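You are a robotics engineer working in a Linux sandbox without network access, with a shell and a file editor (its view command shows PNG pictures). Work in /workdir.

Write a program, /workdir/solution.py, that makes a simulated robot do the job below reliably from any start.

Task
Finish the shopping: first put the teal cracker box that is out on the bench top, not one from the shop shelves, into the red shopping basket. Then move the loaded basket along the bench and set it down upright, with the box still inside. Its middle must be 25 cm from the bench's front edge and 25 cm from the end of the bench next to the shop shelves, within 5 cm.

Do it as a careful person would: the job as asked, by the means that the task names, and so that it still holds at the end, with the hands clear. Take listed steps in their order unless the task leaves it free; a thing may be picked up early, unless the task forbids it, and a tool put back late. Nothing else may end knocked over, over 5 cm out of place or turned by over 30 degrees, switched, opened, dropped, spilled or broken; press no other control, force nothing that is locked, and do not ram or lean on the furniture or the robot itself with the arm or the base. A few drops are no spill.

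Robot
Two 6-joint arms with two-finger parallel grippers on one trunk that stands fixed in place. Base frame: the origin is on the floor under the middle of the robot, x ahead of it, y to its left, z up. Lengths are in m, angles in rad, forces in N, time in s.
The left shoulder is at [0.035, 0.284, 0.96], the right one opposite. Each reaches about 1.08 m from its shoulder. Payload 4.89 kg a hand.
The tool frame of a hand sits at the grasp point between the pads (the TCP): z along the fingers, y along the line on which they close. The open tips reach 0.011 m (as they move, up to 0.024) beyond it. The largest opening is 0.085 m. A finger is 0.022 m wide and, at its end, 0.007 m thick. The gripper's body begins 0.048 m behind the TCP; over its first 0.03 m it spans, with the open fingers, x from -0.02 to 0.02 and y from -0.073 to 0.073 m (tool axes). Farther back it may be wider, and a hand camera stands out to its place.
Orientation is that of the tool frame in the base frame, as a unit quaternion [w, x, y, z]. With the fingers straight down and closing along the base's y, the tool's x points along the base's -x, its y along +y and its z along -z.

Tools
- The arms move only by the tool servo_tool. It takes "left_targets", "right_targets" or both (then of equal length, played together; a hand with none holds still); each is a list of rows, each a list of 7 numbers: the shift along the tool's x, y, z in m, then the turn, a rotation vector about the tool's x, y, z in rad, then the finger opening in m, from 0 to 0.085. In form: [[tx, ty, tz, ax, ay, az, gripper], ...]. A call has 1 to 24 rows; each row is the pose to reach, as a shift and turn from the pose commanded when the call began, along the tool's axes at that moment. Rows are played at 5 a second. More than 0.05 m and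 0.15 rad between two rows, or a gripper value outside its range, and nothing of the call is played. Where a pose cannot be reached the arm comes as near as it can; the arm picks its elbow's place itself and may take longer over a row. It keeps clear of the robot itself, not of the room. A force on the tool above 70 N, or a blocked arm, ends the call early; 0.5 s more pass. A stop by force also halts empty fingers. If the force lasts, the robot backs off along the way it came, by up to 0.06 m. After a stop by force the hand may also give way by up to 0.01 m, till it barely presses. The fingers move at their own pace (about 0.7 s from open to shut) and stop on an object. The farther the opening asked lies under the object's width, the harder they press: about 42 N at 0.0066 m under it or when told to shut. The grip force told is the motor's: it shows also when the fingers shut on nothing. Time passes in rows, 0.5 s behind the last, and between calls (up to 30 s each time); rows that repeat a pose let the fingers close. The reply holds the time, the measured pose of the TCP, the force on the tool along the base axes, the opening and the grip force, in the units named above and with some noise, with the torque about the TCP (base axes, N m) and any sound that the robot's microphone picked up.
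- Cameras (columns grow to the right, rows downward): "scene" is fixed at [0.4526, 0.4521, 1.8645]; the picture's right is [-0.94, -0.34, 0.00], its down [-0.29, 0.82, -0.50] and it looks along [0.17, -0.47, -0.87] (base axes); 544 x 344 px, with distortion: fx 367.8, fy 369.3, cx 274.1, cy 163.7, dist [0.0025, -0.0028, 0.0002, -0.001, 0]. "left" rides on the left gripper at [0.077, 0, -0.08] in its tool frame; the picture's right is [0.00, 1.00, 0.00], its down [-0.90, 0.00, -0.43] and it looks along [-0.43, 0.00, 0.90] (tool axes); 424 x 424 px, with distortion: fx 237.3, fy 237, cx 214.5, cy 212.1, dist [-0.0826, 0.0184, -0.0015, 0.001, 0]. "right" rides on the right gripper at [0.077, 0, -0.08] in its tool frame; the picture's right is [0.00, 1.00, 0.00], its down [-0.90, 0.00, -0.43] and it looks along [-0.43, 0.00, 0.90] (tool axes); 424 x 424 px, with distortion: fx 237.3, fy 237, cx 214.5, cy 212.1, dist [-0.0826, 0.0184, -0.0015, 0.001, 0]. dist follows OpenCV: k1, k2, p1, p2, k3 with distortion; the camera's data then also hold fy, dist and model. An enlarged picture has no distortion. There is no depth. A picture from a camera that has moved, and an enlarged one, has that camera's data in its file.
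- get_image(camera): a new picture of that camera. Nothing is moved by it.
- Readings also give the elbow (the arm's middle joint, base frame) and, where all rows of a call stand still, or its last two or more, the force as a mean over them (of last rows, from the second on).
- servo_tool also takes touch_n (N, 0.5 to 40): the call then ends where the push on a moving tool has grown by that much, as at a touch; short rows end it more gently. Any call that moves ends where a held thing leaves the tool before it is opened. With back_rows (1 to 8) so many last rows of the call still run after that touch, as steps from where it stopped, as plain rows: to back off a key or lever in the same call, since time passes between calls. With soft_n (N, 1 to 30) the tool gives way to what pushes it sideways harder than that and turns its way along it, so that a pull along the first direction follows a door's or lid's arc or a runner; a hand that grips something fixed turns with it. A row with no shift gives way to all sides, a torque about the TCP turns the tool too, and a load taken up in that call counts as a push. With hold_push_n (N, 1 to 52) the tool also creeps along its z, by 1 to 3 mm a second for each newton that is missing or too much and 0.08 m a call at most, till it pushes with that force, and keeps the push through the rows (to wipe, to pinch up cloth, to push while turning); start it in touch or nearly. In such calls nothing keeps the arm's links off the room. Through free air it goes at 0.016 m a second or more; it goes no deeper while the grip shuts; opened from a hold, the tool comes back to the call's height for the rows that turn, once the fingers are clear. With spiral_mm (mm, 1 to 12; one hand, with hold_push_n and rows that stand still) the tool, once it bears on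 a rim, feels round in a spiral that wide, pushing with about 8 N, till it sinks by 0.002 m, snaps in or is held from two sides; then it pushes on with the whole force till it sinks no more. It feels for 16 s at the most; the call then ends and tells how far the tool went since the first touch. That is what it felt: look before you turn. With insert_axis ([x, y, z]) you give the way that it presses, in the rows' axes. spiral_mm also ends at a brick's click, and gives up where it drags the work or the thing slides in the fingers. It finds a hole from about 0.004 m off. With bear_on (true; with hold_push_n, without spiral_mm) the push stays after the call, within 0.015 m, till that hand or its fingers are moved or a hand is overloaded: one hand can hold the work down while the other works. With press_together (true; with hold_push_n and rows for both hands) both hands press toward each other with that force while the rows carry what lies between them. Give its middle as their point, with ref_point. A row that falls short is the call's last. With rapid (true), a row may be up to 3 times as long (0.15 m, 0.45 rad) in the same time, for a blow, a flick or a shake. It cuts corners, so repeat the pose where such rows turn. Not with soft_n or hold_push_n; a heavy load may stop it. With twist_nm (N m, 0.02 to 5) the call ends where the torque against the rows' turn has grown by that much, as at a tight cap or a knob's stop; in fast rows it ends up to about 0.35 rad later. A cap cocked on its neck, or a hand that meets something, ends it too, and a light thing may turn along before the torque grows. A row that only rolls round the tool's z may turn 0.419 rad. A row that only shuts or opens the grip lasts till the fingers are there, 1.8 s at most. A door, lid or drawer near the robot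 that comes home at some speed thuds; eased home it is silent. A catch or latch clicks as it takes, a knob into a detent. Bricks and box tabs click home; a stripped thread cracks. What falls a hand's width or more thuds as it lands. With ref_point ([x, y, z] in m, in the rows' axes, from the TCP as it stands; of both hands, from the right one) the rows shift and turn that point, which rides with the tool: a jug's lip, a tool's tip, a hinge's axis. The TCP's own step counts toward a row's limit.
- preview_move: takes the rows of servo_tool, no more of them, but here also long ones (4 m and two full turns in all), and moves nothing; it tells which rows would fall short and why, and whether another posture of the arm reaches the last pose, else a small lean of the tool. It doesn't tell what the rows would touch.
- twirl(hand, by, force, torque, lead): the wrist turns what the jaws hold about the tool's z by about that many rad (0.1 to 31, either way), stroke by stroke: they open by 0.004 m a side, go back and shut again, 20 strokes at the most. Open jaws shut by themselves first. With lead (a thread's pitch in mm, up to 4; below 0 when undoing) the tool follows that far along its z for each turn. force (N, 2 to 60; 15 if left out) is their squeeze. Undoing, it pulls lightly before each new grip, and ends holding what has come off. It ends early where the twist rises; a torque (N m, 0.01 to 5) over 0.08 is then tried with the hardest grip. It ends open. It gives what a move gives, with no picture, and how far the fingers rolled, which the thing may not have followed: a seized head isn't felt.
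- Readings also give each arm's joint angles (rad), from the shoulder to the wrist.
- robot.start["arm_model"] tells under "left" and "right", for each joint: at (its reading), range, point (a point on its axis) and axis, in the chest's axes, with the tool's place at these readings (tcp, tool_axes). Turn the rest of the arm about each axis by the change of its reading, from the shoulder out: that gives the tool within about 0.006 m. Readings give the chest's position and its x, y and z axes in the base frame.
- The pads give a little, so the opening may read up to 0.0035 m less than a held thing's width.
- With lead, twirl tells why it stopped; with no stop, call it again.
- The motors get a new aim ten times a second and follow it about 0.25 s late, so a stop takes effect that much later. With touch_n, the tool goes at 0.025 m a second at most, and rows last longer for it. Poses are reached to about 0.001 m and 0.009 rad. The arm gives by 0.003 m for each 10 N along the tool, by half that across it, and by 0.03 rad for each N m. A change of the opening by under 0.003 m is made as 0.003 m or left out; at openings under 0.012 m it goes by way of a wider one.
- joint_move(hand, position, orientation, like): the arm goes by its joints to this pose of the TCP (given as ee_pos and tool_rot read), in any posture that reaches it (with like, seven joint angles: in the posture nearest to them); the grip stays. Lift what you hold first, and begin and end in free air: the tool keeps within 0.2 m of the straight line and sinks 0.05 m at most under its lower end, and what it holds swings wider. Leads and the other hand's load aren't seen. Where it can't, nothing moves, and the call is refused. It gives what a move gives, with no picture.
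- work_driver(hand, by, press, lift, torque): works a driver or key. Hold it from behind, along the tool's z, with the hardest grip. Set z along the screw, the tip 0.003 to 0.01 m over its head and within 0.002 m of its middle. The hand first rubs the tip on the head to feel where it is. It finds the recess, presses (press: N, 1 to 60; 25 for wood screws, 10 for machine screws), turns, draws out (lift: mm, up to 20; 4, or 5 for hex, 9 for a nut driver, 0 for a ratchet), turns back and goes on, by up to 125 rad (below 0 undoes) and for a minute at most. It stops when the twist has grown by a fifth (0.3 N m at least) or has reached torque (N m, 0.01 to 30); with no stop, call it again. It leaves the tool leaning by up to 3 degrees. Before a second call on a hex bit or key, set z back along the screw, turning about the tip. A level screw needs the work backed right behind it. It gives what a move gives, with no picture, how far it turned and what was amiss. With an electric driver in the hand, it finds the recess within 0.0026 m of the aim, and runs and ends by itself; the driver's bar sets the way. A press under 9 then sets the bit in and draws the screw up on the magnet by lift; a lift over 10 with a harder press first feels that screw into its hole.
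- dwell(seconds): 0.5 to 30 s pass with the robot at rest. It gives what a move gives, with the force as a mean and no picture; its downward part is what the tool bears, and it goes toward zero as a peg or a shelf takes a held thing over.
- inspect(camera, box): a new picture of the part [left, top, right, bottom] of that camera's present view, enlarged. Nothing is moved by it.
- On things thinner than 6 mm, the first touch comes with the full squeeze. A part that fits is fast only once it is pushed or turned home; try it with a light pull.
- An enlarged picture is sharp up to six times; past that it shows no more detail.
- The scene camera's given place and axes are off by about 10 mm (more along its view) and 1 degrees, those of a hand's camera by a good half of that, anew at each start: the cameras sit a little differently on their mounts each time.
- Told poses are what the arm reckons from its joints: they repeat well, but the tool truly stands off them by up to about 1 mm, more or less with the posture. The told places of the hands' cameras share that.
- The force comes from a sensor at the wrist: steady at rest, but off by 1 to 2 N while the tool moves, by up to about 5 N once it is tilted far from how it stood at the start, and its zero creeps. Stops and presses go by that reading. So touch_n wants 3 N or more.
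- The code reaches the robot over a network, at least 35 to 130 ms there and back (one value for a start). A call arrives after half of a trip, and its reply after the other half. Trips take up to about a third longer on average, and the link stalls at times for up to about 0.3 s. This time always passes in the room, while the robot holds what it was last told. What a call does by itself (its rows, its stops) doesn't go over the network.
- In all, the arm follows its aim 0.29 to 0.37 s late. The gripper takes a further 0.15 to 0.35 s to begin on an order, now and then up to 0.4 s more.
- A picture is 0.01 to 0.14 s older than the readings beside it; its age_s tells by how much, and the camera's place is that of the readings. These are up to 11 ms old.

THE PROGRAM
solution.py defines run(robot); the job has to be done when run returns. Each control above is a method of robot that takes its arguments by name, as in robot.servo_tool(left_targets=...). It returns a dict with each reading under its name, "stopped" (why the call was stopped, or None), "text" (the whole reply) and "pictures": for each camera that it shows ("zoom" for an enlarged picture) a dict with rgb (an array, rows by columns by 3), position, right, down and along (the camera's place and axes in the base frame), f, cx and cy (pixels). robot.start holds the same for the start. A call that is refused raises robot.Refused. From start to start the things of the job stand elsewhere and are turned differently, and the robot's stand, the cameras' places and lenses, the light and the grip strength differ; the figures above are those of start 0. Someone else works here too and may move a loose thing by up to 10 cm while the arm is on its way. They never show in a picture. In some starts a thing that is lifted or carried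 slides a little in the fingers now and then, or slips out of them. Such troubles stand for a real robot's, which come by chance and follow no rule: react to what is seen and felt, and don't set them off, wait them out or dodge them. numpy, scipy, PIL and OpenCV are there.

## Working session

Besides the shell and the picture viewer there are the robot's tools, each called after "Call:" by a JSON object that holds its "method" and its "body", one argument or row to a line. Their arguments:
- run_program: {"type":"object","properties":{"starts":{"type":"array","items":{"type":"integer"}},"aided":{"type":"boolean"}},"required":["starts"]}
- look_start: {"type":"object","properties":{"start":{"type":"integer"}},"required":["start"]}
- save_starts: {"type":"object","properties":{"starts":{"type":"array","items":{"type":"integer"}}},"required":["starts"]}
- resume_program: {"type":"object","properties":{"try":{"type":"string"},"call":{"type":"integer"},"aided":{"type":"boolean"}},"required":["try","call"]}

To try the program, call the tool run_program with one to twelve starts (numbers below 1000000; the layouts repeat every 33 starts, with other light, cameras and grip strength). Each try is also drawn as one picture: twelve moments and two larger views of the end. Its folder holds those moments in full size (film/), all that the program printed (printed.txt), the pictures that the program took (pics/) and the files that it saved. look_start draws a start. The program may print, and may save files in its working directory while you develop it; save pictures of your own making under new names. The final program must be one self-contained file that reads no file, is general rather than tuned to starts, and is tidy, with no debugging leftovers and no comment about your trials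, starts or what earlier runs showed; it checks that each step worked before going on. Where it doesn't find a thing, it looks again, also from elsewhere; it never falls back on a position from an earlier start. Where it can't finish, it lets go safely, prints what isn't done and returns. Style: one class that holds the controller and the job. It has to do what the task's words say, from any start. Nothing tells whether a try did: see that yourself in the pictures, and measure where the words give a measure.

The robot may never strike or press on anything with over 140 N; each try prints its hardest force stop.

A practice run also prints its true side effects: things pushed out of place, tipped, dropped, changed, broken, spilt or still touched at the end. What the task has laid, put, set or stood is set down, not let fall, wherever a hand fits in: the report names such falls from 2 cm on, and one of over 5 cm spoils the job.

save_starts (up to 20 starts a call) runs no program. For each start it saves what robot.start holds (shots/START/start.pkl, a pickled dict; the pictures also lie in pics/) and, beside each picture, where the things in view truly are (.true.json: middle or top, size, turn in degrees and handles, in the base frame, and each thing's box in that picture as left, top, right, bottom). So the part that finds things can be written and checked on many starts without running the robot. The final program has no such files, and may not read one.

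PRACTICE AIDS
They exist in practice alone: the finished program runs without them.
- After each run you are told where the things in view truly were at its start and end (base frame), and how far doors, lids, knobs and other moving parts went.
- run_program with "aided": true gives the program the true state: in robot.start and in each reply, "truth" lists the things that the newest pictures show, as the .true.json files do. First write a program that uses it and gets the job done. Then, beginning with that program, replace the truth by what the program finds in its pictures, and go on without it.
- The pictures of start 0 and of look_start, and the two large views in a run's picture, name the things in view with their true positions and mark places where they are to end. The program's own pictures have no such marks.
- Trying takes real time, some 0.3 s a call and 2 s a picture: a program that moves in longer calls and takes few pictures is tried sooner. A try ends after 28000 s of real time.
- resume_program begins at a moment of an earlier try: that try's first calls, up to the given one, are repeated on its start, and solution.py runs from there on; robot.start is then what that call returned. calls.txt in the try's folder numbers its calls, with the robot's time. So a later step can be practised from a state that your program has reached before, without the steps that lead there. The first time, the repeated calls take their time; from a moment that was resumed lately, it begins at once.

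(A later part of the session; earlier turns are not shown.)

```bash
cd /workdir; for s in 5 6 9 10; do echo == $s; tail -n +3 runs/008_start$s/say.txt | cut -c1-260 | sed 's/; the commanded.*one//'; done; echo == 11; tail -n 8 runs/008_start11/say.txt | sed 's/stop=.*asked.*l:F/TOUCH l:F/'| cut -c1-300
```

```text
== 5
  20.5 down       stop=  r:F[1.4, -0.4, -0.8] M[0.03, -0.01, -0.05] w0.0851 g0.1 e[0.001 0.003] box ([0.596, -0.414, 0.966], 2.0, 0) bas ([0.853, 0.04, 0.975], -96.0, 0)
  23.0 closed     stop=  r:F[-0.6, -1.8, 5.7] M[0.09, 0.15, 0.0] w0.0522 g27.9 e[0.004 0.003] box ([0.597, -0.414, 0.966], 2.0, 0) bas ([0.853, 0.04, 0.975], -96.0, 0)
  26.5 lifted     stop=  r:F[1.8, -0.4, -5.1] M[0.03, 0.05, -0.07] w0.0504 g19.6 e[0.001 0.006] box ([0.599, -0.414, 1.237], 2.0, 1) bas ([0.853, 0.04, 0.975], -96.0, 0)
  28.8 over       stop=stopped in row 8 (right hand): the held thing left the tool {'heard': 'thud'} r:F[0.8, -0.5, -0.7] M[0.08, -0.02, -0.02] w0.0441 g0.1 e[0. 0.] box ([0.819, -0.314, 0.923], 99.0, 90) bas ([0.853
  31.0 after      stop=  r:F[1.1, -1.0, -0.9] M[0.14, -0.03, 0.03] w0.0441 g0.2 e[0.    0.003] box ([0.819, -0.314, 0.923], 99.0, 90) bas ([0.853, 0.04, 0.975], -96.0, 0)
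  31.0 after      stop=  r:F[1.1, -1.0, -0.9] M[0.14, -0.03, 0.03] w0.0441 g0.2 e[0.    0.003] box ([0.819, -0.314, 0.923], 99.0, 90) bas ([0.853, 0.04, 0.975], -96.0, 0)
== 6
  15.9 down       stop=  r:F[-0.7, 0.4, 0.5] M[-0.08, -0.09, -0.04] w0.0853 g0.0 e[0.    0.008] box ([0.567, -0.287, 0.966], 91.0, 0) bas ([0.627, -0.017, 0.975], 4.0, 0)
  17.8 closed     stop=  r:F[-1.4, -0.1, 5.5] M[-0.15, -0.08, -0.07] w0.0603 g19.5 e[0.002 0.007] box ([0.567, -0.287, 0.966], 91.0, 0) bas ([0.627, -0.017, 0.975], 4.0, 0)
  20.0 lifted     stop=stopped in row 8 (right hand): the held thing left the tool  r:F[-0.6, 0.5, -0.1] M[-0.06, -0.09, -0.07] w0.0452 g0.0 e[0. 0.] box ([0.567, -0.289, 0.966], 91.0, 0) bas ([0.627, -0.017, 0.975],
  22.1 after      stop=  r:F[-0.6, 0.7, 0.6] M[-0.13, -0.09, -0.05] w0.0452 g0.0 e[0.    0.002] box ([0.567, -0.289, 0.966], 91.0, 0) bas ([0.627, -0.017, 0.975], 4.0, 0)
  22.1 after      stop=  r:F[-0.6, 0.7, 0.6] M[-0.13, -0.09, -0.05] w0.0452 g0.0 e[0.    0.002] box ([0.567, -0.289, 0.966], 91.0, 0) bas ([0.627, -0.017, 0.975], 4.0, 0)
== 9
  19.3 down       stop=  r:F[0.3, -1.8, -0.6] M[0.24, 0.0, 0.13] w0.0853 g0.1 e[0.001 0.002] box ([0.648, -0.283, 0.966], 10.0, 0) bas ([0.724, 0.203, 0.975], -105.0, 0)
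  21.9 closed     stop=  r:F[0.7, -1.9, 9.0] M[0.25, 0.22, 0.11] w0.0508 g30.4 e[0.004 0.002] box ([0.649, -0.283, 0.966], 10.0, 0) bas ([0.724, 0.203, 0.975], -105.0, 0)
  24.1 lifted     stop=stopped in row 7 (right hand): the held thing left the tool  r:F[0.7, -1.3, -0.2] M[0.18, 0.08, 0.08] w0.0455 g0.1 e[0. 0.] box ([0.651, -0.283, 0.966], 10.0, 0) bas ([0.724, 0.203, 0.975], -10
  26.3 after      stop=  r:F[0.7, -1.2, -0.6] M[0.17, 0.06, 0.07] w0.0455 g0.1 e[0.    0.002] box ([0.651, -0.283, 0.966], 10.0, 0) bas ([0.724, 0.203, 0.975], -105.0, 0)
  26.3 after      stop=  r:F[0.7, -1.2, -0.6] M[0.17, 0.06, 0.07] w0.0455 g0.1 e[0.    0.002] box ([0.651, -0.283, 0.966], 10.0, 0) bas ([0.724, 0.203, 0.975], -105.0, 0)
== 10
  16.1 down       stop=  r:F[-2.7, 1.2, -0.2] M[-0.06, -0.32, -0.19] w0.0853 g0.0 e[0.001 0.004] box ([0.585, -0.338, 0.966], 99.0, 0) bas ([0.667, 0.05, 0.975], 90.0, 0)
  18.2 closed     stop=  r:F[-1.2, -0.8, 8.6] M[-0.21, -0.28, -0.14] w0.0544 g34.2 e[0.003 0.006] box ([0.585, -0.338, 0.966], 99.0, 0) bas ([0.667, 0.05, 0.975], 90.0, 0)
  21.7 lifted     stop=stopped in row 14 (right hand): the held thing left the tool {'heard': 'thud'} r:F[-2.7, 1.0, -0.8] M[0.01, -0.3, -0.21] w0.0451 g0.1 e[0. 0.] box ([0.58, -0.335, 0.967], 99.0, 1) bas ([0.667, 
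  23.9 after      stop=  r:F[-2.2, 1.5, -1.0] M[-0.02, -0.24, -0.16] w0.0451 g0.0 e[0.    0.004] box ([0.582, -0.335, 0.966], 99.0, 0) bas ([0.667, 0.05, 0.975], 90.0, 0)
  23.9 after      stop=  r:F[-2.2, 1.5, -1.0] M[-0.02, -0.24, -0.16] w0.0451 g0.0 e[0.    0.004] box ([0.582, -0.335, 0.966], 99.0, 0) bas ([0.667, 0.05, 0.975], 90.0, 0)
== 11
  51.5 rimdown    stop=  l:F[-0.1, -0.4, 0.6] M[0.04, -0.01, 0.03] w0.0583 g0.0 e[0.002 0.002] r:F[0.5, -0.7, -0.3] M[0.12, 0.07, 0.06] w0.0583 g0.0 e[0.001 0.004] box ([0.706, -0.074, 0.97], -22.0, 0) bas ([0.708, -0.074, 0.975], 15.0, 0)
  53.8 rimclosed  stop=  l:F[-0.1, -3.2, 0.4] M[-0.44, -0.21, 0.05] w0.0161 g22.8 e[0.001 0.014] r:F[-0.5, 0.8, 1.2] M[0.12, 0.12, 0.08] w0.0164 g25.7 e[0.    0.004] box ([0.706, -0.073, 0.97], -22.0, 0) bas ([0.708, -0.074, 0.975], 15.0, 0)
  55.2 up         stop=  l:F[-0.5, -3.7, -5.7] M[-0.36, -0.04, 0.07] w0.0161 g22.2 e[0.001 0.013] r:F[1.3, 2.6, -6.7] M[0.34, 0.21, 0.17] w0.0164 g25.7 e[0.003 0.012] box ([0.706, -0.072, 0.987], -22.0, 1) bas ([0.708, -0.073, 0.992], 15.0, 1)
  59.5 carried    stop=  l:F[-0.8, -3.1, -5.7] M[-0.12, 0.01, -0.07] w0.0164 g20.7 e[0.001 0.006] r:F[1.8, 1.6, -4.8] M[0.48, 0.07, 0.05] w0.0164 g25.5 e[0.001 0.012] box ([0.709, 0.167, 0.986], -22.0, 1) bas ([0.711, 0.166, 0.991], 15.0, 1)
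  63.8 carried    stop=  l:F[-2.3, -4.4, -6.0] M[-0.12, -0.17, -0.05] w0.0164 g20.1 e[0.002 0.008] r:F[2.5, 3.3, -5.1] M[0.45, 0.12, 0.08] w0.0164 g25.7 e[0.001 0.011] box ([0.709, 0.404, 0.986], -22.0, 1) bas ([0.711, 0.404, 0.991], 15.0, 1)
  65.6 setdown    TOUCH l:F[-1.2, -3.2, -5.9] M[-0.04, 0.1, 0.01] w0.0164 g20.6 e[0. 0.] r:F[2.0, 2.8, -4.9] M[0.19, -0.07, 0.11] w0.0164 g26.5 e[0. 0.] box ([0.709, 0.404, 0.974], -22.0, 1) bas ([0.711, 0.404, 0.979], 15.0, 1)
  67.5 open       stop=  l:F[-0.3, 0.2, 0.2] M[-0.05, -0.04, 0.0] w0.0583 g0.0 e[0.001 0.003] r:F[0.3, -0.6, -0.3] M[0.12, 0.04, 0.05] w0.0577 g0.0 e[0.002 0.014] box ([0.709, 0.416, 0.97], -21.0, 0) bas ([0.711, 0.415, 0.975], 16.0, 0)
  80.6 final      stop=  r:F[-0.1, -0.3, -0.1] M[0.05, -0.03, 0.01] w0.0853 g0.0 e[0.005 0.008] box ([0.709, 0.416, 0.97], -21.0, 0) bas ([0.711, 0.415, 0.975], 16.0, 0)
```

View /workdir/runs/008_start5/film.png

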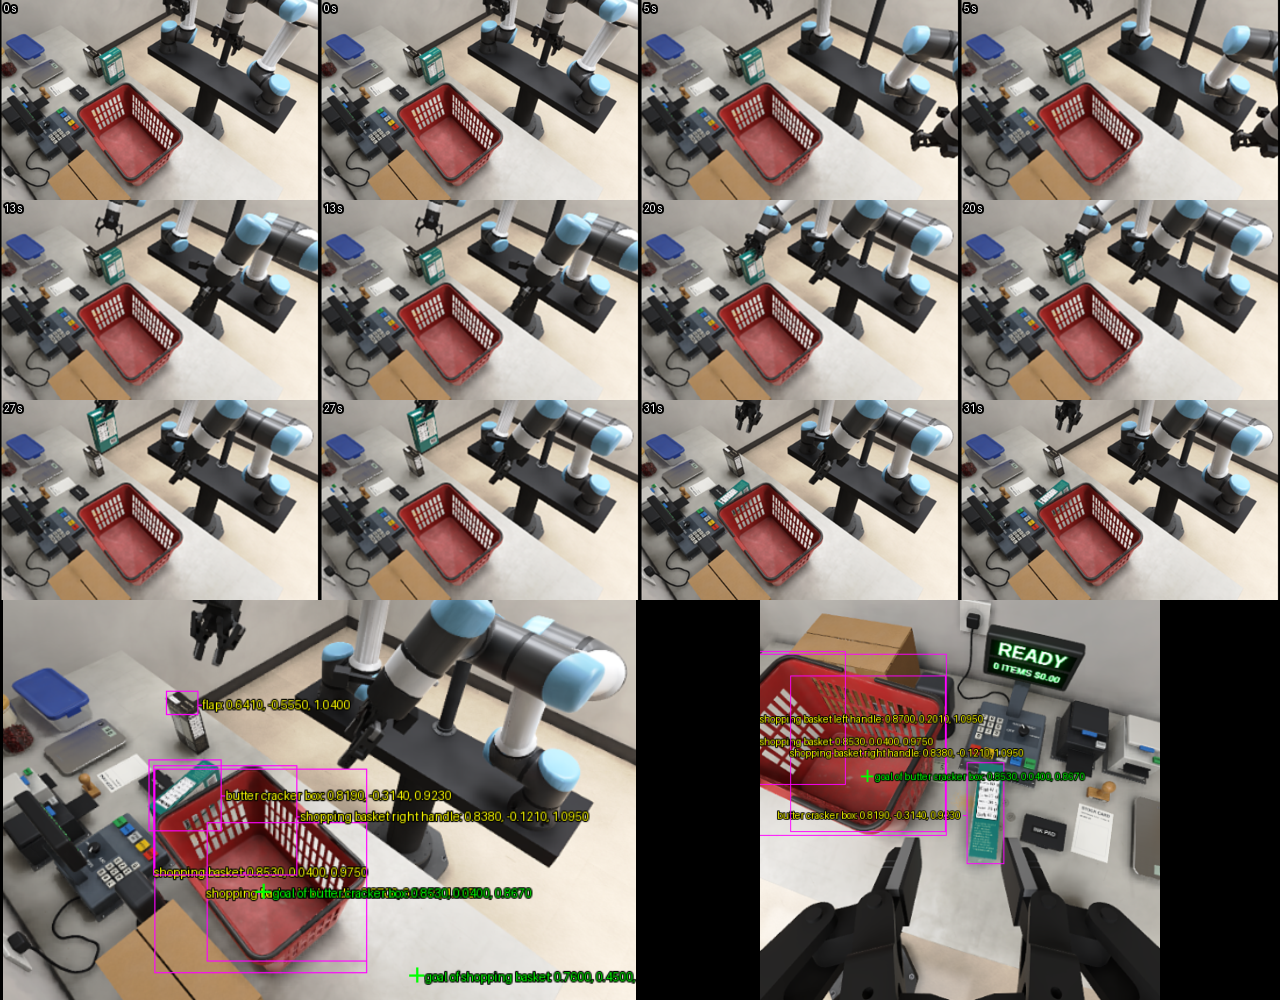

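```bash
cd /workdir; ls; cat dev/p0_head.py
```

```text
cal.npy
dev
fing.py
mont.py
pics
runmont.py
runs
shape.py
shape2.py
shots
solution.py
start0
t2.py
tab.py
tk.py
tplan.py
tplan2.py
tri.py
view
"""Put the teal cracker box into the red basket, then carry the basket to the end of the bench."""
from collections import namedtuple
from itertools import product

import cv2
import numpy as np
from scipy.ndimage import map_coordinates
from scipy.optimize import least_squares
from scipy.spatial.transform import Rotation

HANDS = ("left", "right")
AHEAD, LEFT, UP = np.eye(3)

# The things of the job, in metres. A thing's frame has x along its length and z upward.
BENCH_Z = 0.86
BOX = np.array([0.127, 0.056, 0.212])
BASKET_HEIGHT = 0.23
BASKET_FLOOR = 0.004
RIM = np.array([0.215, 0.150])          # half sizes of the rim's outside
RIM_MIDDLE = RIM - 0.0065
RIM_CORNER = 0.045
FOOT = np.array([0.172, 0.107])         # half sizes of the basket's underside
WALL_LEAN = np.radians(8)
HANDLE_TOP = BASKET_HEIGHT + 0.010      # the handles lie folded on the rim
GOAL_INSET = 0.25
CARRY_HEIGHT = 0.018
BOX_SHARE = 0.37                        # of the loaded basket's weight

# Room that the arms leave to the furniture, measured from the bench's front corner at the shelves.
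CLUTTER_HEIGHT = 0.19
CLUTTER_FROM = 0.40
SHELVES_FROM = (0.27, 0.135)
TILL_FROM = (0.52, -0.72, 0.40)

# The hand.
OPEN = 0.085
HOVER = 0.09                            # a hand waits this far back from a grip
CAMERA_PLACE = np.array([0.0768, 0.0, -0.0803])
CAMERA_AXES = np.array([[0.0, 1.0, 0.0], [-0.9024, 0.0, -0.4309], [-0.4309, 0.0, 0.9024]]).T
HAND_BALLS = np.array([                 # x, y, z, radius in the tool frame
    [0, 0, -0.26, 0.05], [0, 0, -0.19, 0.046], [0, 0, -0.145, 0.042], [0, 0, -0.11, 0.04],
    [0.05, 0, -0.098, 0.014], [0.082, 0, -0.088, 0.028],
    [0, 0.052, -0.068, 0.022], [0, -0.052, -0.068, 0.022],
    [0, 0.05, -0.03, 0.016], [0, -0.05, -0.03, 0.016], [0, 0.046, 0, 0.014], [0, -0.046, 0, 0.014]])
FINGER_BALLS = 6

Limb = namedtuple("Limb", "base upper fore offset wrist hand limits")
View = namedtuple("View", "rgb place axes focal centre free")


class Trouble(Exception):
    """The job cannot be carried on."""


# ---------------------------------------------------------------- geometry

def unit(v):
    return v / np.linalg.norm(v, axis=-1, keepdims=True)


def dot(a, b):
    return np.sum(a * b, axis=-1)


def frame(place=(0, 0, 0), turn=(0, 0, 0)):
    """Poses (4 x 4) from places and rotation vectors."""
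    place, turn = np.broadcast_arrays(np.asarray(place, float), np.asarray(turn, float))
    pose = np.tile(np.eye(4), place.shape[:-1] + (1, 1))
    pose[..., :3, :3] = Rotation.from_rotvec(turn.reshape(-1, 3).copy()).as_matrix().reshape(turn.shape + (3,))
    pose[..., :3, 3] = place
    return pose


def aimed(place, z, x):
    """Poses with the given z axis and the x axis nearest to the given one."""
    place, z, x = np.broadcast_arrays(np.asarray(place, float), unit(z), x)
    x = unit(x - z * dot(x, z)[..., None])
    pose = frame(place)
    pose[..., :3, :3] = np.stack([x, np.cross(z, x), z], axis=-1)
    return pose


def level(x, y, z, yaw):
    return frame(np.stack(np.broadcast_arrays(x, y, z), axis=-1), np.multiply.outer(yaw, UP))


def yaw_of(pose):
    return np.arctan2(pose[..., 1, 0], pose[..., 0, 0])


def placed(pose, points):
    return points @ np.swapaxes(pose[..., :3, :3], -1, -2) + pose[..., None, :3, 3]


def raised(pose, height):
    return frame(UP * height) @ pose


def offset_to(start, end):
    """Shift and rotation vector, in the axes of start, that lead to end."""
    step = np.linalg.inv(start) @ end
    return step[..., :3, 3], Rotation.from_matrix(step[..., :3, :3]).as_rotvec()


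def apart(a, b):
    return [np.linalg.norm(part) for part in offset_to(a, b)]


def straight(start, end, shares):
    shift, turn = offset_to(start, end)
    return start @ frame(np.outer(shares, shift), np.outer(shares, turn))


def eased(rows):
    """Shares of a way for rows that begin and end gently; the longest is 1.5 times the mean."""
    t = np.arange(1, rows + 1) / rows
    return t * t * (3 - 2 * t)


def grid(*axes):
    return [g.ravel() for g in np.meshgrid(*axes, indexing="ij")]


def ring(half, corner, height, steps=5):
    """Points round a level rectangle with rounded corners."""
    points = []
    for k, signs in enumerate([(1, 1), (-1, 1), (-1, -1), (1, -1)]):
        for a in (k + np.linspace(0, 1, steps)) * np.pi / 2:
            points.append([*((half - corner) * signs + corner * np.array([np.cos(a), np.sin(a)])), height])
    return np.array(points)


def rim_distance(points):
    """Signed level distance from the middle of the rim, for points in the basket's frame."""
    over = np.abs(points[..., :2]) - (RIM_MIDDLE - RIM_CORNER)
    return np.linalg.norm(np.maximum(over, 0), axis=-1) + np.minimum(over.max(axis=-1), 0) - RIM_CORNER


def pinch(top, down, along, lean, margin):
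    """Grips on an edge at `top`, leaning along it (above 0 the camera is uppermost), as deep as the palm allows."""
    cos, sin = np.cos(lean)[..., None], np.sin(lean)[..., None]
    depth = np.minimum(0.048 * cos - 0.02 * np.abs(sin) - margin, 0.032)
    return aimed(top + depth * down, cos * down + sin * along, cos * along - sin * down)


BOX_CORNERS = np.array(list(product((-0.5, 0.5), repeat=3))) * BOX
BASKET_OUTLINE = np.vstack([ring(RIM, RIM_CORNER, BASKET_HEIGHT), ring(RIM, RIM_CORNER, BASKET_HEIGHT - 0.02),
                            ring(FOOT, 0.025, 0.002)])


# ---------------------------------------------------------------- kinematics

def limb_from(model, chest):
    """Link lengths and joint limits of an arm with three parallel joints."""
    points, across = np.array(model["point"]) + chest, unit(np.array(model["axis"][1]))

    def length(v):
        return np.linalg.norm(v - across * dot(v, across))

    return Limb(base=points[0], upper=length(points[3] - points[1]), fore=length(points[4] - points[3]),
                offset=dot(points[5] - points[0], across), wrist=abs(dot(points[6] - points[5], model["axis"][5])),
                hand=dot(np.array(model["tcp"]) + chest - points[5], np.array(model["tool_axes"][2])),
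                limits=np.array([[-1.4, 1.4], model["range"][1], model["range"][3], [-0.1, 3.4], [-1.15, 1.15],
                                 np.array(model["range"][6]) * 0.985]))


def joints_for(limb, pose):
    """Elbow-up joint angles (heading, shoulder, elbow, pitch, swing, roll) and the reach to spare."""
    x, z = pose[..., :3, 0], pose[..., :3, 2]
    centre = pose[..., :3, 3] - limb.hand * z - limb.base
    radius = np.maximum(np.hypot(centre[..., 0], centre[..., 1]), abs(limb.offset))
    heading = np.arctan2(centre[..., 1], centre[..., 0]) - np.arcsin(limb.offset / radius)
    forward = np.stack([np.cos(heading), np.sin(heading), 0 * heading], axis=-1)
    across = np.cross(UP, forward)
    tilt = np.arctan2(-dot(z, forward), -z[..., 2])
    link = np.cos(tilt)[..., None] * forward - np.sin(tilt)[..., None] * UP
    wrist = centre - limb.wrist * link
    out, high = dot(wrist, forward), wrist[..., 2]
    span = np.hypot(out, high)
    elbow = np.arccos(np.clip((span**2 - limb.upper**2 - limb.fore**2) / (2 * limb.upper * limb.fore), -1, 1))
    shoulder = np.arctan2(out, high) - np.arctan2(limb.fore * np.sin(elbow), limb.upper + limb.fore * np.cos(elbow))
    joints = np.stack([heading, shoulder, elbow, shoulder + elbow - tilt, np.arcsin(np.clip(dot(z, across), -1, 1)),
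                       np.arctan2(-dot(x, np.cross(z, link)), -dot(x, link))], axis=-1)
    allowed = np.all((joints >= limb.limits[:, 0]) & (joints <= limb.limits[:, 1]), axis=-1)
    return joints, np.where(allowed, limb.upper + limb.fore - span, -1.0)


def arm_at(limb, joints):
    """The tool's pose, and balls (middles, radii) that cover the arm from the shoulder to the fingers."""
    heading, shoulder, elbow, pitch, swing, roll = np.moveaxis(joints, -1, 0)[..., None]
    forward = np.cos(heading) * AHEAD + np.sin(heading) * LEFT
    across = np.cross(UP, forward)

    def leaning(angle):
        return np.sin(angle) * forward + np.cos(angle) * UP

    tilt = shoulder + elbow - pitch
    upper, fore, link = limb.upper * leaning(shoulder), limb.fore * leaning(shoulder + elbow), leaning(tilt + np.pi / 2)
    side, wrist = limb.offset * across, limb.base + upper + fore
    z = np.sin(swing) * across - np.cos(swing) * leaning(tilt)
    pose = aimed(wrist + side + limb.wrist * link + limb.hand * z, z,
                 -np.cos(roll) * link - np.sin(roll) * np.cross(z, link))
    balls = [(limb.base + side + t * upper, 0.07) for t in (0.5, 0.75, 1.0)]
    balls += [(limb.base + upper + t * fore, 0.05) for t in np.linspace(0, 0.85, 7)]
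    balls += [(wrist + t * side, 0.05) for t in (-0.12, 0.45)] + [(wrist + side + t * link, 0.05) for t in (-0.02, 0.04)]
    middles = np.concatenate([np.stack([b[0] for b in balls], axis=-2), placed(pose, HAND_BALLS[:, :3])], axis=-2)
    return pose, middles, np.concatenate([[b[1] for b in balls], HAND_BALLS[:, 3]])


def gap_between(first, second):
    """Least gap between two sets of balls."""
    (a, a_radii), (b, b_radii) = first, second
    gaps = np.linalg.norm(a[..., :, None, :] - b[..., None, :, :], axis=-1) - a_radii[:, None] - b_radii
    return gaps.min(axis=(-1, -2))
```

```bash
cd /workdir; cat dev/p2_ctrl.py; cat dev/aided.py
```

```text
class Shopper:
    """Controller of the two arms, and the job."""

    def __init__(self, robot):
        self.robot = robot
        self.reading = robot.start
        chest = np.array(robot.start["chest position"])
        self.limb = {hand: limb_from(robot.start["arm_model"][hand], chest) for hand in HANDS}
        self.aim = {hand: self.measured(hand) for hand in HANDS}
        self.home = dict(self.aim)
        self.opening = dict.fromkeys(HANDS, OPEN)
        self.mount = {hand: np.zeros(3) for hand in HANDS}
        self.corner = None
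        self.basket = None
        self.box = None

    # ------------------------------------------------------------ moving

    def measured(self, hand):
        w, x, y, z = self.reading[hand + "_tool_rot"]
        return frame(self.reading[hand + "_ee_pos"], Rotation.from_quat([x, y, z, w]).as_rotvec())

    def play(self, paths, **options):
        """Run the hands through their poses, one to a row. False if a call was stopped."""
        for first in range(0, len(next(iter(paths.values()))), 24):
            part = {hand: path[first:first + 24] for hand, path in paths.items()}
            rows = {hand + "_targets": [[*shift, *turn, self.opening[hand]] for shift, turn in
                                        zip(*(v.tolist() for v in offset_to(self.aim[hand], path)))]
                    for hand, path in part.items()}
            self.reading = self.robot.servo_tool(**rows, **options)
            stopped = bool(self.reading["stopped"])
            for hand, path in part.items():
                self.aim[hand] = self.measured(hand) if stopped else path[-1]
            if stopped:
                return False
        return True

    def sweep(self, paths, step=0.045, **options):
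        """Follow finely drawn paths together, starting and ending gently."""
        paces = [np.maximum(np.linalg.norm(shift, axis=-1) / step, np.linalg.norm(turn, axis=-1) / (3 * step))
                 for shift, turn in (offset_to(path[:-1], path[1:]) for path in paths.values())]
        way = np.concatenate([[0], np.cumsum(np.max(paces, axis=0) + 1e-9)])
        at = np.interp(eased(int(1.5 * way[-1]) + 1) * way[-1], way, np.arange(len(way)))
        before = np.minimum(at.astype(int), len(way) - 2)
        share = (at - before)[:, None]
        rows = {}
        for hand, path in paths.items():
            shift, turn = offset_to(path[before], path[before + 1])
            rows[hand] = path[before] @ frame(shift * share, turn * share)
        return self.play(rows, **options)

    def line(self, goals, step=0.03, **options):
        return self.sweep({hand: np.array([self.aim[hand], goal]) for hand, goal in goals.items()}, step, **options)

    def set_fingers(self, hands, opening):
        for hand in hands:
            self.opening[hand] = opening
        self.play({hand: np.array([self.aim[hand]] * 3) for hand in hands})

    def rest(self, seconds=0.5):
        self.reading = self.robot.dwell(seconds=seconds)

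    def route(self, goals):
        """Joint paths through free air to the goals, directly or by way of the home poses; None without one."""
        def through(stops):
            return np.concatenate([np.linspace(a, b, 30) for a, b in zip(stops, stops[1:])])

        now = {hand: joints_for(self.limb[hand], self.aim[hand])[0] for hand in HANDS}
        ends = {hand: joints_for(self.limb[hand], goals.get(hand, self.aim[hand]))[0] for hand in HANDS}
        for way in ("direct", "high", "home"):
            paths = {}
            for hand in HANDS:
                middle = (now[hand] + ends[hand]) / 2
                if hand in goals and way == "high":
                    middle[1] -= 0.2
                if hand in goals and way == "home":
                    middle[:5] = joints_for(self.limb[hand], self.home[hand])[0][:5]
                paths[hand] = through([now[hand], middle, ends[hand]])
            arms = {hand: arm_at(self.limb[hand], paths[hand]) for hand in HANDS}
            gaps = [self.clearance(*arms[hand][1:]) for hand in goals]
            gaps.append(gap_between(arms["left"][1:], arms["right"][1:]) - 0.015)
            if all(gap.min() > min(0.02, gap[0] - 0.003, gap[-1] - 0.003) for gap in gaps):
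                return {hand: arms[hand][0] for hand in goals}
        return None

    def travel(self, goals):
        """Bring empty hands to the goals; if they are in each other's way, both go home first."""
        paths = self.route(goals)
        if paths is None:
            for hand in HANDS + HANDS:
                back = self.route({hand: self.home[hand]})
                if back is not None and apart(self.aim[hand], self.home[hand])[0] > 0.01:
                    self.sweep(back)
            paths = self.route(goals)
        if paths is None:
            raise Trouble("no free way for the arms")
        if not self.sweep(paths):
            raise Trouble("an arm was stopped on its way")

    # ------------------------------------------------------------ planning

    def clearance(self, middles, radii, basket=None):
        """Least gap between an arm's balls and the furniture, the things on the bench and the basket."""
        gaps = [np.maximum(middles[..., 2] - BENCH_Z - CLUTTER_HEIGHT, CLUTTER_FROM - middles[..., 0])]
        if self.corner is not None:
            x, y, z = np.moveaxis(placed(np.linalg.inv(self.corner), middles), -1, 0)
            gaps.append(np.maximum(SHELVES_FROM[0] - x, SHELVES_FROM[1] - y))
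            gaps.append(np.maximum.reduce([TILL_FROM[0] - x, y - TILL_FROM[1], z - TILL_FROM[2]]))
        basket = self.basket if basket is None else basket
        if basket is not None:
            inside = placed(np.linalg.inv(basket), middles)
            gaps.append(np.hypot(rim_distance(inside), np.maximum(inside[..., 2] - HANDLE_TOP + 0.006, 0)) - 0.006)
        return (np.min(gaps, axis=0) - radii).min(axis=-1)

    def strain(self, hand, paths, spared=0, basket=None):
        """How near paths (..., poses, 4, 4) come to the arm's limits; inf beyond them. Also the arm's balls.

        The last `spared` balls, those of the fingers, may touch things.
        """
        joints, spare = joints_for(self.limb[hand], paths)
        _, middles, radii = arm_at(self.limb[hand], joints)
        count = len(radii) - spared
        gap = self.clearance(middles[..., :count, :], radii[:count], basket)
        cost = (15 * np.maximum(0.06 - spare, 0) + 15 * np.maximum(0.025 - gap, 0)
                + np.maximum(np.abs(joints[..., 4]) - 0.7, 0) + np.maximum(np.abs(joints[..., 5]) - 2.7, 0))
        cost = np.where((spare > 0.008) & (gap > 0), cost, np.inf).max(axis=-1)
        wraps = np.any(np.abs(np.diff(joints[..., 5], axis=-1)) > np.pi, axis=-1)
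        return np.where(wraps, np.inf, cost), (middles, radii)

    def balls(self, hand, poses):
        return arm_at(self.limb[hand], joints_for(self.limb[hand], poses)[0])[1:]

    def view_pose(self, hand, target, distance, avoid=None, skip=None):
        """A pose from which the hand's camera looks down on target, with the fingers out of the way."""
        tilt, side, roll = grid(np.radians([8, 20, 32, 44]), np.radians(np.arange(0, 360, 30)),
                                np.radians(np.arange(0, 360, 30)))
        sight = np.stack([np.sin(tilt) * np.cos(side), np.sin(tilt) * np.sin(side), -np.cos(tilt)], axis=-1)
        eyes = aimed(target - distance * sight, sight, np.stack([np.cos(roll), np.sin(roll), 0 * roll], axis=-1))
        camera = frame(CAMERA_PLACE)
        camera[:3, :3] = CAMERA_AXES
        poses = eyes @ frame(turn=-0.24 * AHEAD) @ np.linalg.inv(camera)
        cost, (middles, radii) = self.strain(hand, poses[:, None])
        other = HANDS[1 - HANDS.index(hand)]
        others, other_radii = self.balls(other, self.aim[other][None] if avoid is None else avoid)
        gap = gap_between((middles[:, 0], radii), (others.reshape(-1, 3), np.tile(other_radii, len(others))))
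        moves = joints_for(self.limb[hand], poses)[0] - joints_for(self.limb[hand], self.aim[hand])[0]
        cost = cost + 1.5 * tilt**2 + 0.08 * np.abs(moves).sum(axis=-1) + 5 * np.maximum(0.12 - gap, 0)
        cost[(gap < 0.04) | (poses[:, 2, 3] < BENCH_Z + HANDLE_TOP + 0.06)] = np.inf
        if skip is not None:
            cost[np.linalg.norm(poses[:, :3, 3] - skip, axis=-1) < 0.12] = np.inf
        return poses[np.argmin(cost)] if np.isfinite(cost.min()) else None

    def plan_lift(self, box, grip):
        """Poses of the box from where it stands to above the rim's height, drawing in if the reach asks for it."""
        t = np.linspace(0, 1, 7)
        draw, side = grid([0, 0.04, 0.08, 0.12, 0.17, 0.22], np.radians([180, 155, 205]))
        rise = BENCH_Z + HANDLE_TOP + 0.035 + BOX[2] / 2 - box[2, 3]
        shifts = np.stack([np.outer(draw * np.cos(side), t**2), np.outer(draw * np.sin(side), t**2),
                           np.outer(0 * draw + rise, t)], axis=-1)
        paths = frame(shifts) @ box
        cost = self.strain("right", paths @ grip, FINGER_BALLS)[0] + 4 * draw
        corners = placed(np.linalg.inv(self.basket) @ paths[:, :-1], BOX_CORNERS)
        gap = rim_distance(corners).min(axis=-1)
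        cost[gap.min(axis=-1) < min(0.025, gap[0, 0] - 0.002)] = np.inf
        return paths[np.argmin(cost)], cost.min()

    def plan_drop(self, box, grip):
        """For a box held up at `box`: its pose over the basket, its pose on the basket's floor, and the cost."""
        turns = np.radians(np.arange(-180, 181, 15))
        yaws = yaw_of(box) + turns - yaw_of(self.basket)
        extent = np.stack([np.abs(np.cos(yaws)), np.abs(np.sin(yaws))], axis=-1)
        extent = (extent * BOX[0] + extent[:, ::-1] * BOX[1]) / 2
        shares = np.stack(grid(*[[0, -0.5, 0.5, -1, 1]] * 2), axis=-1)
        spots, costs = [], []
        for room, height, weight in ((RIM - 0.055, box[2, 3] - BENCH_Z, 2),
                                     (FOOT - 0.03, BASKET_FLOOR + BOX[2] / 2, 8)):
            xy = (room - extent)[:, None] * shares
            poses = self.basket @ level(xy[..., 0], xy[..., 1], height, yaws[:, None])
            cost = self.strain("right", (poses @ grip)[:, :, None])[0] if height > BASKET_HEIGHT else \
                self.strain("right", (poses @ grip)[:, :, None], FINGER_BALLS)[0]
            cost = cost + weight * np.linalg.norm(xy, axis=-1)
            spots.append(poses[np.arange(len(turns)), np.argmin(cost, axis=1)])
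            costs.append(cost.min(axis=1))
        over, down = spots
        t = np.linspace(0, 1, 13)
        across = level(*np.moveaxis(box[:3, 3] + (over[:, None, :3, 3] - box[:3, 3]) * t[:, None], -1, 0),
                       yaw_of(box) + np.outer(turns, t))
        paths = np.concatenate([across, down[:, None]], axis=1)
        cost = sum(costs) + self.strain("right", paths @ grip, FINGER_BALLS)[0] + 0.06 * np.abs(turns)
        best = np.argmin(cost)
        return across[best], down[best], cost[best]

    def plan_box_grip(self):
        """The tool's pose in the box's frame: across its top, leaning as much as the reach asks for."""
        best = (np.inf, None, None)
        for side, lean in product((1, -1), np.radians([0, 15, 25, 35, 45, -15])):
            grip = pinch(UP * BOX[2] / 2, -UP, side * AHEAD, lean, 0.005)
            approach = self.box @ grip @ frame(np.outer([-HOVER, 0], UP))
            lift, cost = self.plan_lift(self.box, grip)
            cost += self.strain("right", approach, FINGER_BALLS)[0] + 0.6 * lean**2
            if cost < best[0]:
                across, down, drop_cost = self.plan_drop(lift[-1], grip)
                if cost + drop_cost < best[0]:
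                    best = (cost + drop_cost, grip, np.array([across[6], across[-1], down]) @ grip)
        if best[1] is None:
            raise Trouble("the box and the basket are not both within reach")
        return best[1:]

    def carry_path(self, turn, shares):
        """Poses of the basket from where it stands to the goal; it turns only once it is out in the open."""
        start, goal = self.basket[:3, 3], placed(self.corner, np.array([[GOAL_INSET, -GOAL_INSET, 0]]))[0]
        return level(start[0] + (goal[0] - start[0]) * np.minimum(2 * shares, 1),
                     start[1] + (goal[1] - start[1]) * shares, BENCH_Z,
                     yaw_of(self.basket) + turn * np.clip(1.5 * shares - 0.5, 0, 1))

    def plan_carry(self):
        """Two grips on the rim (in the basket's frame) with the load's middle between them, and the basket's turn."""
        box = np.linalg.inv(self.basket) @ self.box
        balance = BOX_SHARE * box[:2, 3]
        angles = np.radians(np.arange(0, 360, 5))
        rays = np.stack([np.cos(angles), np.sin(angles)], axis=-1) + 1e-9
        runs = (RIM_MIDDLE - np.sign(rays) * balance) / np.abs(rays)
        spots = balance + rays * runs.min(axis=-1, keepdims=True)
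        outward = np.eye(3)[np.argmin(runs, axis=-1)] * np.sign(np.pad(rays, ((0, 0), (0, 1))))
        along = np.cross(UP, outward)
        spots = np.column_stack([spots, np.full(len(spots), BASKET_HEIGHT)])
        from_corner = np.abs(along[:, :2]) @ RIM_MIDDLE - np.abs(dot(spots, along))
        from_box = np.linalg.norm(np.maximum(np.abs(placed(np.linalg.inv(box), spots)) - BOX / 2, 0), axis=-1)
        usable = (from_corner > RIM_CORNER + 0.008) & (from_box > 0.05)
        sides, leans = grid([1, -1], np.radians([0, 15, 25, 35, 42, -15, -25, -35]))
        down = -np.cos(WALL_LEAN) * UP - np.sin(WALL_LEAN) * outward
        grips = pinch(spots[:, None], down[:, None], along[:, None] * sides[:, None], leans,
                      HANDLE_TOP - BASKET_HEIGHT + 0.005)
        best = (np.inf, None, None)
        for turn in np.radians([0, 15, -15, 30, -30, 45, -45, 65, -65, 90, -90]):
            base_cost = 0.7 * abs(turn)
            if base_cost > best[0]:
                break
            baskets = self.carry_path(turn, np.array([0, 0, 0.25, 0.5, 0.75, 1, 1]))
            baskets[2:-2, 2, 3] += CARRY_HEIGHT
            backs = frame(np.outer([-HOVER, 0, 0, 0, 0, 0, -HOVER], UP))
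            costs, arms = {}, {}
            for hand in HANDS:
                cost, arms[hand] = self.strain(hand, baskets @ grips[usable][:, :, None] @ backs, FINGER_BALLS, baskets)
                costs[hand] = np.full(grips.shape[:2], np.inf)
                costs[hand][usable] = cost + np.where(leans < 0, 1.3, 0.8) * leans**2
            opposite = (np.arange(len(angles)) + len(angles) // 2) % len(angles)
            pairs = costs["right"][:, :, None] + costs["left"][opposite][:, None, :] + base_cost
            index = np.cumsum(usable) - 1
            for spot, right, left in zip(*np.unravel_index(np.argsort(pairs, axis=None)[:300], pairs.shape)):
                if pairs[spot, right, left] >= best[0]:
                    break
                gap = gap_between((arms["right"][0][index[spot], right], arms["right"][1]),
                                  (arms["left"][0][index[opposite[spot]], left], arms["left"][1])).min()
                cost = pairs[spot, right, left] + 10 * max(0.08 - gap, 0)
                if gap > 0.03 and cost < best[0]:
                    best = (cost, {"right": grips[spot, right], "left": grips[opposite[spot], left]}, turn)
        if best[1] is None:
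            raise Trouble("the hands cannot carry the basket from where it stands")
        return best[1:]

    # ------------------------------------------------------------ aided job
    def truth(self, r):
        for t in r.get('truth', []): self.T[t['name']] = t
    def pose_of(self, name):
        t = self.T[name]
        return level(t['centre'][0], t['centre'][1], t['centre'][2] if 'box' in name else BENCH_Z, np.radians(t['yaw']))
    def snap(self, hand, tag):
        r = self.robot.get_image(camera=hand); self.truth(r)
        self.log.append(dict(tag=tag, hand=hand, pic=r['pictures'][hand], truth=dict(self.T), opening=dict(self.opening), aim=dict(self.aim), reading={k: v for k, v in self.reading.items() if k != 'pictures'}))
    def say(self, tag):
        r = self.reading; self.truth(r)
        f = lambda n: (self.T[n]['centre'], self.T[n]['yaw'], self.T[n]['tilt']) if n in self.T else None
        extra = {k: v for k, v in r.items() if k not in self.robot.start and k not in ('pictures', 'truth') and 'allow a turn' not in k}
        extra = {k: v for k, v in extra.items() if 'mean force' not in k and not k.startswith('stopped')}
        print(f"{r['time']:6.1f} {tag:10s} stop={(r['stopped'] or '')[:110]} {extra if extra else ''}", *[f"{h[0]}:F{r[h+'_force']} M{r[h+'_moment']} w{r[h+'_gripper_width']} g{r[h+'_grasp_force']} e{np.round(apart(self.aim[h], self.measured(h)),3)}" for h in HANDS if self.opening[h] < 0.08 or h == 'right'], 'box', f('butter cracker box'), 'bas', f('shopping basket'), file=open('say.txt', 'a'))
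    def run(self):
        import pickle
        self.T = {}; self.log = []; self.truth(self.robot.start)
        try: self.job()
        except Trouble as e: print('TROUBLE', e)
        finally: pickle.dump(dict(log=self.log, start=dict(self.robot.start)), open('log.pkl', 'wb'))
    def job(self):
        BX, BS = 'butter cracker box', 'shopping basket'
        goals = {h: aimed([0.53, y, 1.33], -UP, -AHEAD) for h, y in (('left', 0.33), ('right', -0.33))}
        self.travel(goals); self.snap('left', 'survey'); self.snap('right', 'survey'); self.say('survey')
        b = self.T['bench top']['top']; self.corner = level(b[0] - .401, b[1] + .975, .86, 0.)
        self.box, self.basket = self.pose_of(BX), self.pose_of(BS)
        self.travel({'left': self.view_pose('left', placed(self.corner, np.array([[0.12, -0.12, 0]]))[0], 0.5)}); self.snap('left', 'corner')
        self.travel({'right': self.view_pose('right', self.box[:3, 3] + UP * 0.05, 0.36)}); self.snap('right', 'boxview')
        self.box = self.pose_of(BX)
        for attempt in range(4):
            grip, way = self.plan_box_grip()
            left = self.view_pose('left', self.basket[:3, 3] + UP * 0.15, 0.5, avoid=way)
            self.travel({'left': left, 'right': self.box @ grip @ frame(-HOVER * UP)}); self.snap('right', 'hover'); self.say('hover')
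            box = self.pose_of(BX)
            if apart(box, self.box)[0] < 0.004: break
            print('MOVED box'); self.box = box
        self.snap('left', 'watch0'); self.basket = self.pose_of(BS)
        self.line({'right': self.box @ grip}, touch_n=6); self.say('down'); self.snap('right', 'around')
        self.set_fingers(['right'], 0.045); self.say('closed'); self.snap('right', 'closed')
        lift, _ = self.plan_lift(self.box, grip)
        ok = self.sweep({'right': lift @ grip}, 0.03); self.say('lifted'); self.snap('right', 'lifted')
        if not ok: return self.post()
        across, down, _ = self.plan_drop(lift[-1], grip)
        ok = self.sweep({'right': across @ grip}, 0.035); self.say('over'); self.snap('right', 'over'); self.snap('left', 'over')
        if not ok: return self.post()
        if apart(self.basket, self.pose_of(BS))[0] > 0.004:
            print('MOVED basket'); self.basket = self.pose_of(BS)
            across, down, _ = self.plan_drop(across[-1], grip); self.sweep({'right': across @ grip}, 0.035)
        ok = self.line({'right': raised(down, 0.035) @ grip}); self.say('low')
        if not ok: return self.post()
        self.line({'right': raised(down, -0.01) @ grip}, 0.005, touch_n=4); self.say('set'); self.rest(); self.say('rest')
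        self.set_fingers(['right'], OPEN); self.say('open')
        self.line({'right': self.aim['right'] @ frame(-HOVER * UP)}); self.snap('right', 'inside'); self.snap('left', 'inside'); self.say('inside')
        self.box, self.basket = self.pose_of(BX), self.pose_of(BS)
        for attempt in range(4):
            grips, turn = self.plan_carry()
            self.opening = dict.fromkeys(HANDS, 0.058)
            self.travel({h: self.basket @ grips[h] @ frame(-HOVER * UP) for h in HANDS}); self.snap('left', 'rimhover'); self.snap('right', 'rimhover'); self.say('rimhover')
            if apart(self.basket, self.pose_of(BS))[0] < 0.004: break
            print('MOVED basket'); self.box, self.basket = self.pose_of(BX), self.pose_of(BS)
        self.line({h: self.basket @ grips[h] for h in HANDS}, touch_n=8); self.say('rimdown')
        self.set_fingers(HANDS, 0.0); self.say('rimclosed')
        ok = self.line({h: raised(self.basket, CARRY_HEIGHT) @ grips[h] for h in HANDS}, 0.008); self.say('up')
        if not ok: return self.post()
        path = raised(self.carry_path(turn, np.linspace(0, 1, 31)), CARRY_HEIGHT)
        for part in (path[:16], path[15:]):
            ok = self.sweep({h: part @ grips[h] for h in HANDS}, 0.02); self.say('carried')
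            if not ok: return self.post()
        self.line({h: raised(path[-1], -CARRY_HEIGHT - 0.004) @ grips[h] for h in HANDS}, 0.005, touch_n=6); self.say('setdown')
        self.set_fingers(HANDS, 0.058); self.say('open')
        self.line({h: self.aim[h] @ frame(-HOVER * UP) for h in HANDS}); self.basket = raised(path[-1], -CARRY_HEIGHT)
        self.opening = dict.fromkeys(HANDS, OPEN)
        self.travel({'right': self.home['right']})
        self.travel({'left': self.view_pose('left', self.basket[:3, 3] + UP * 0.15, 0.52)}); self.snap('left', 'final'); self.say('final')
        print('goal error', placed(np.linalg.inv(self.corner), self.pose_of(BS)[None, :3, 3]).round(3))
    def post(self):
        print('SLIP', self.reading['stopped']); self.rest(1.5); self.say('after'); self.snap('right', 'slip'); self.snap('left', 'slip'); self.say('after')


def run(robot):
    Shopper(robot).run()
```

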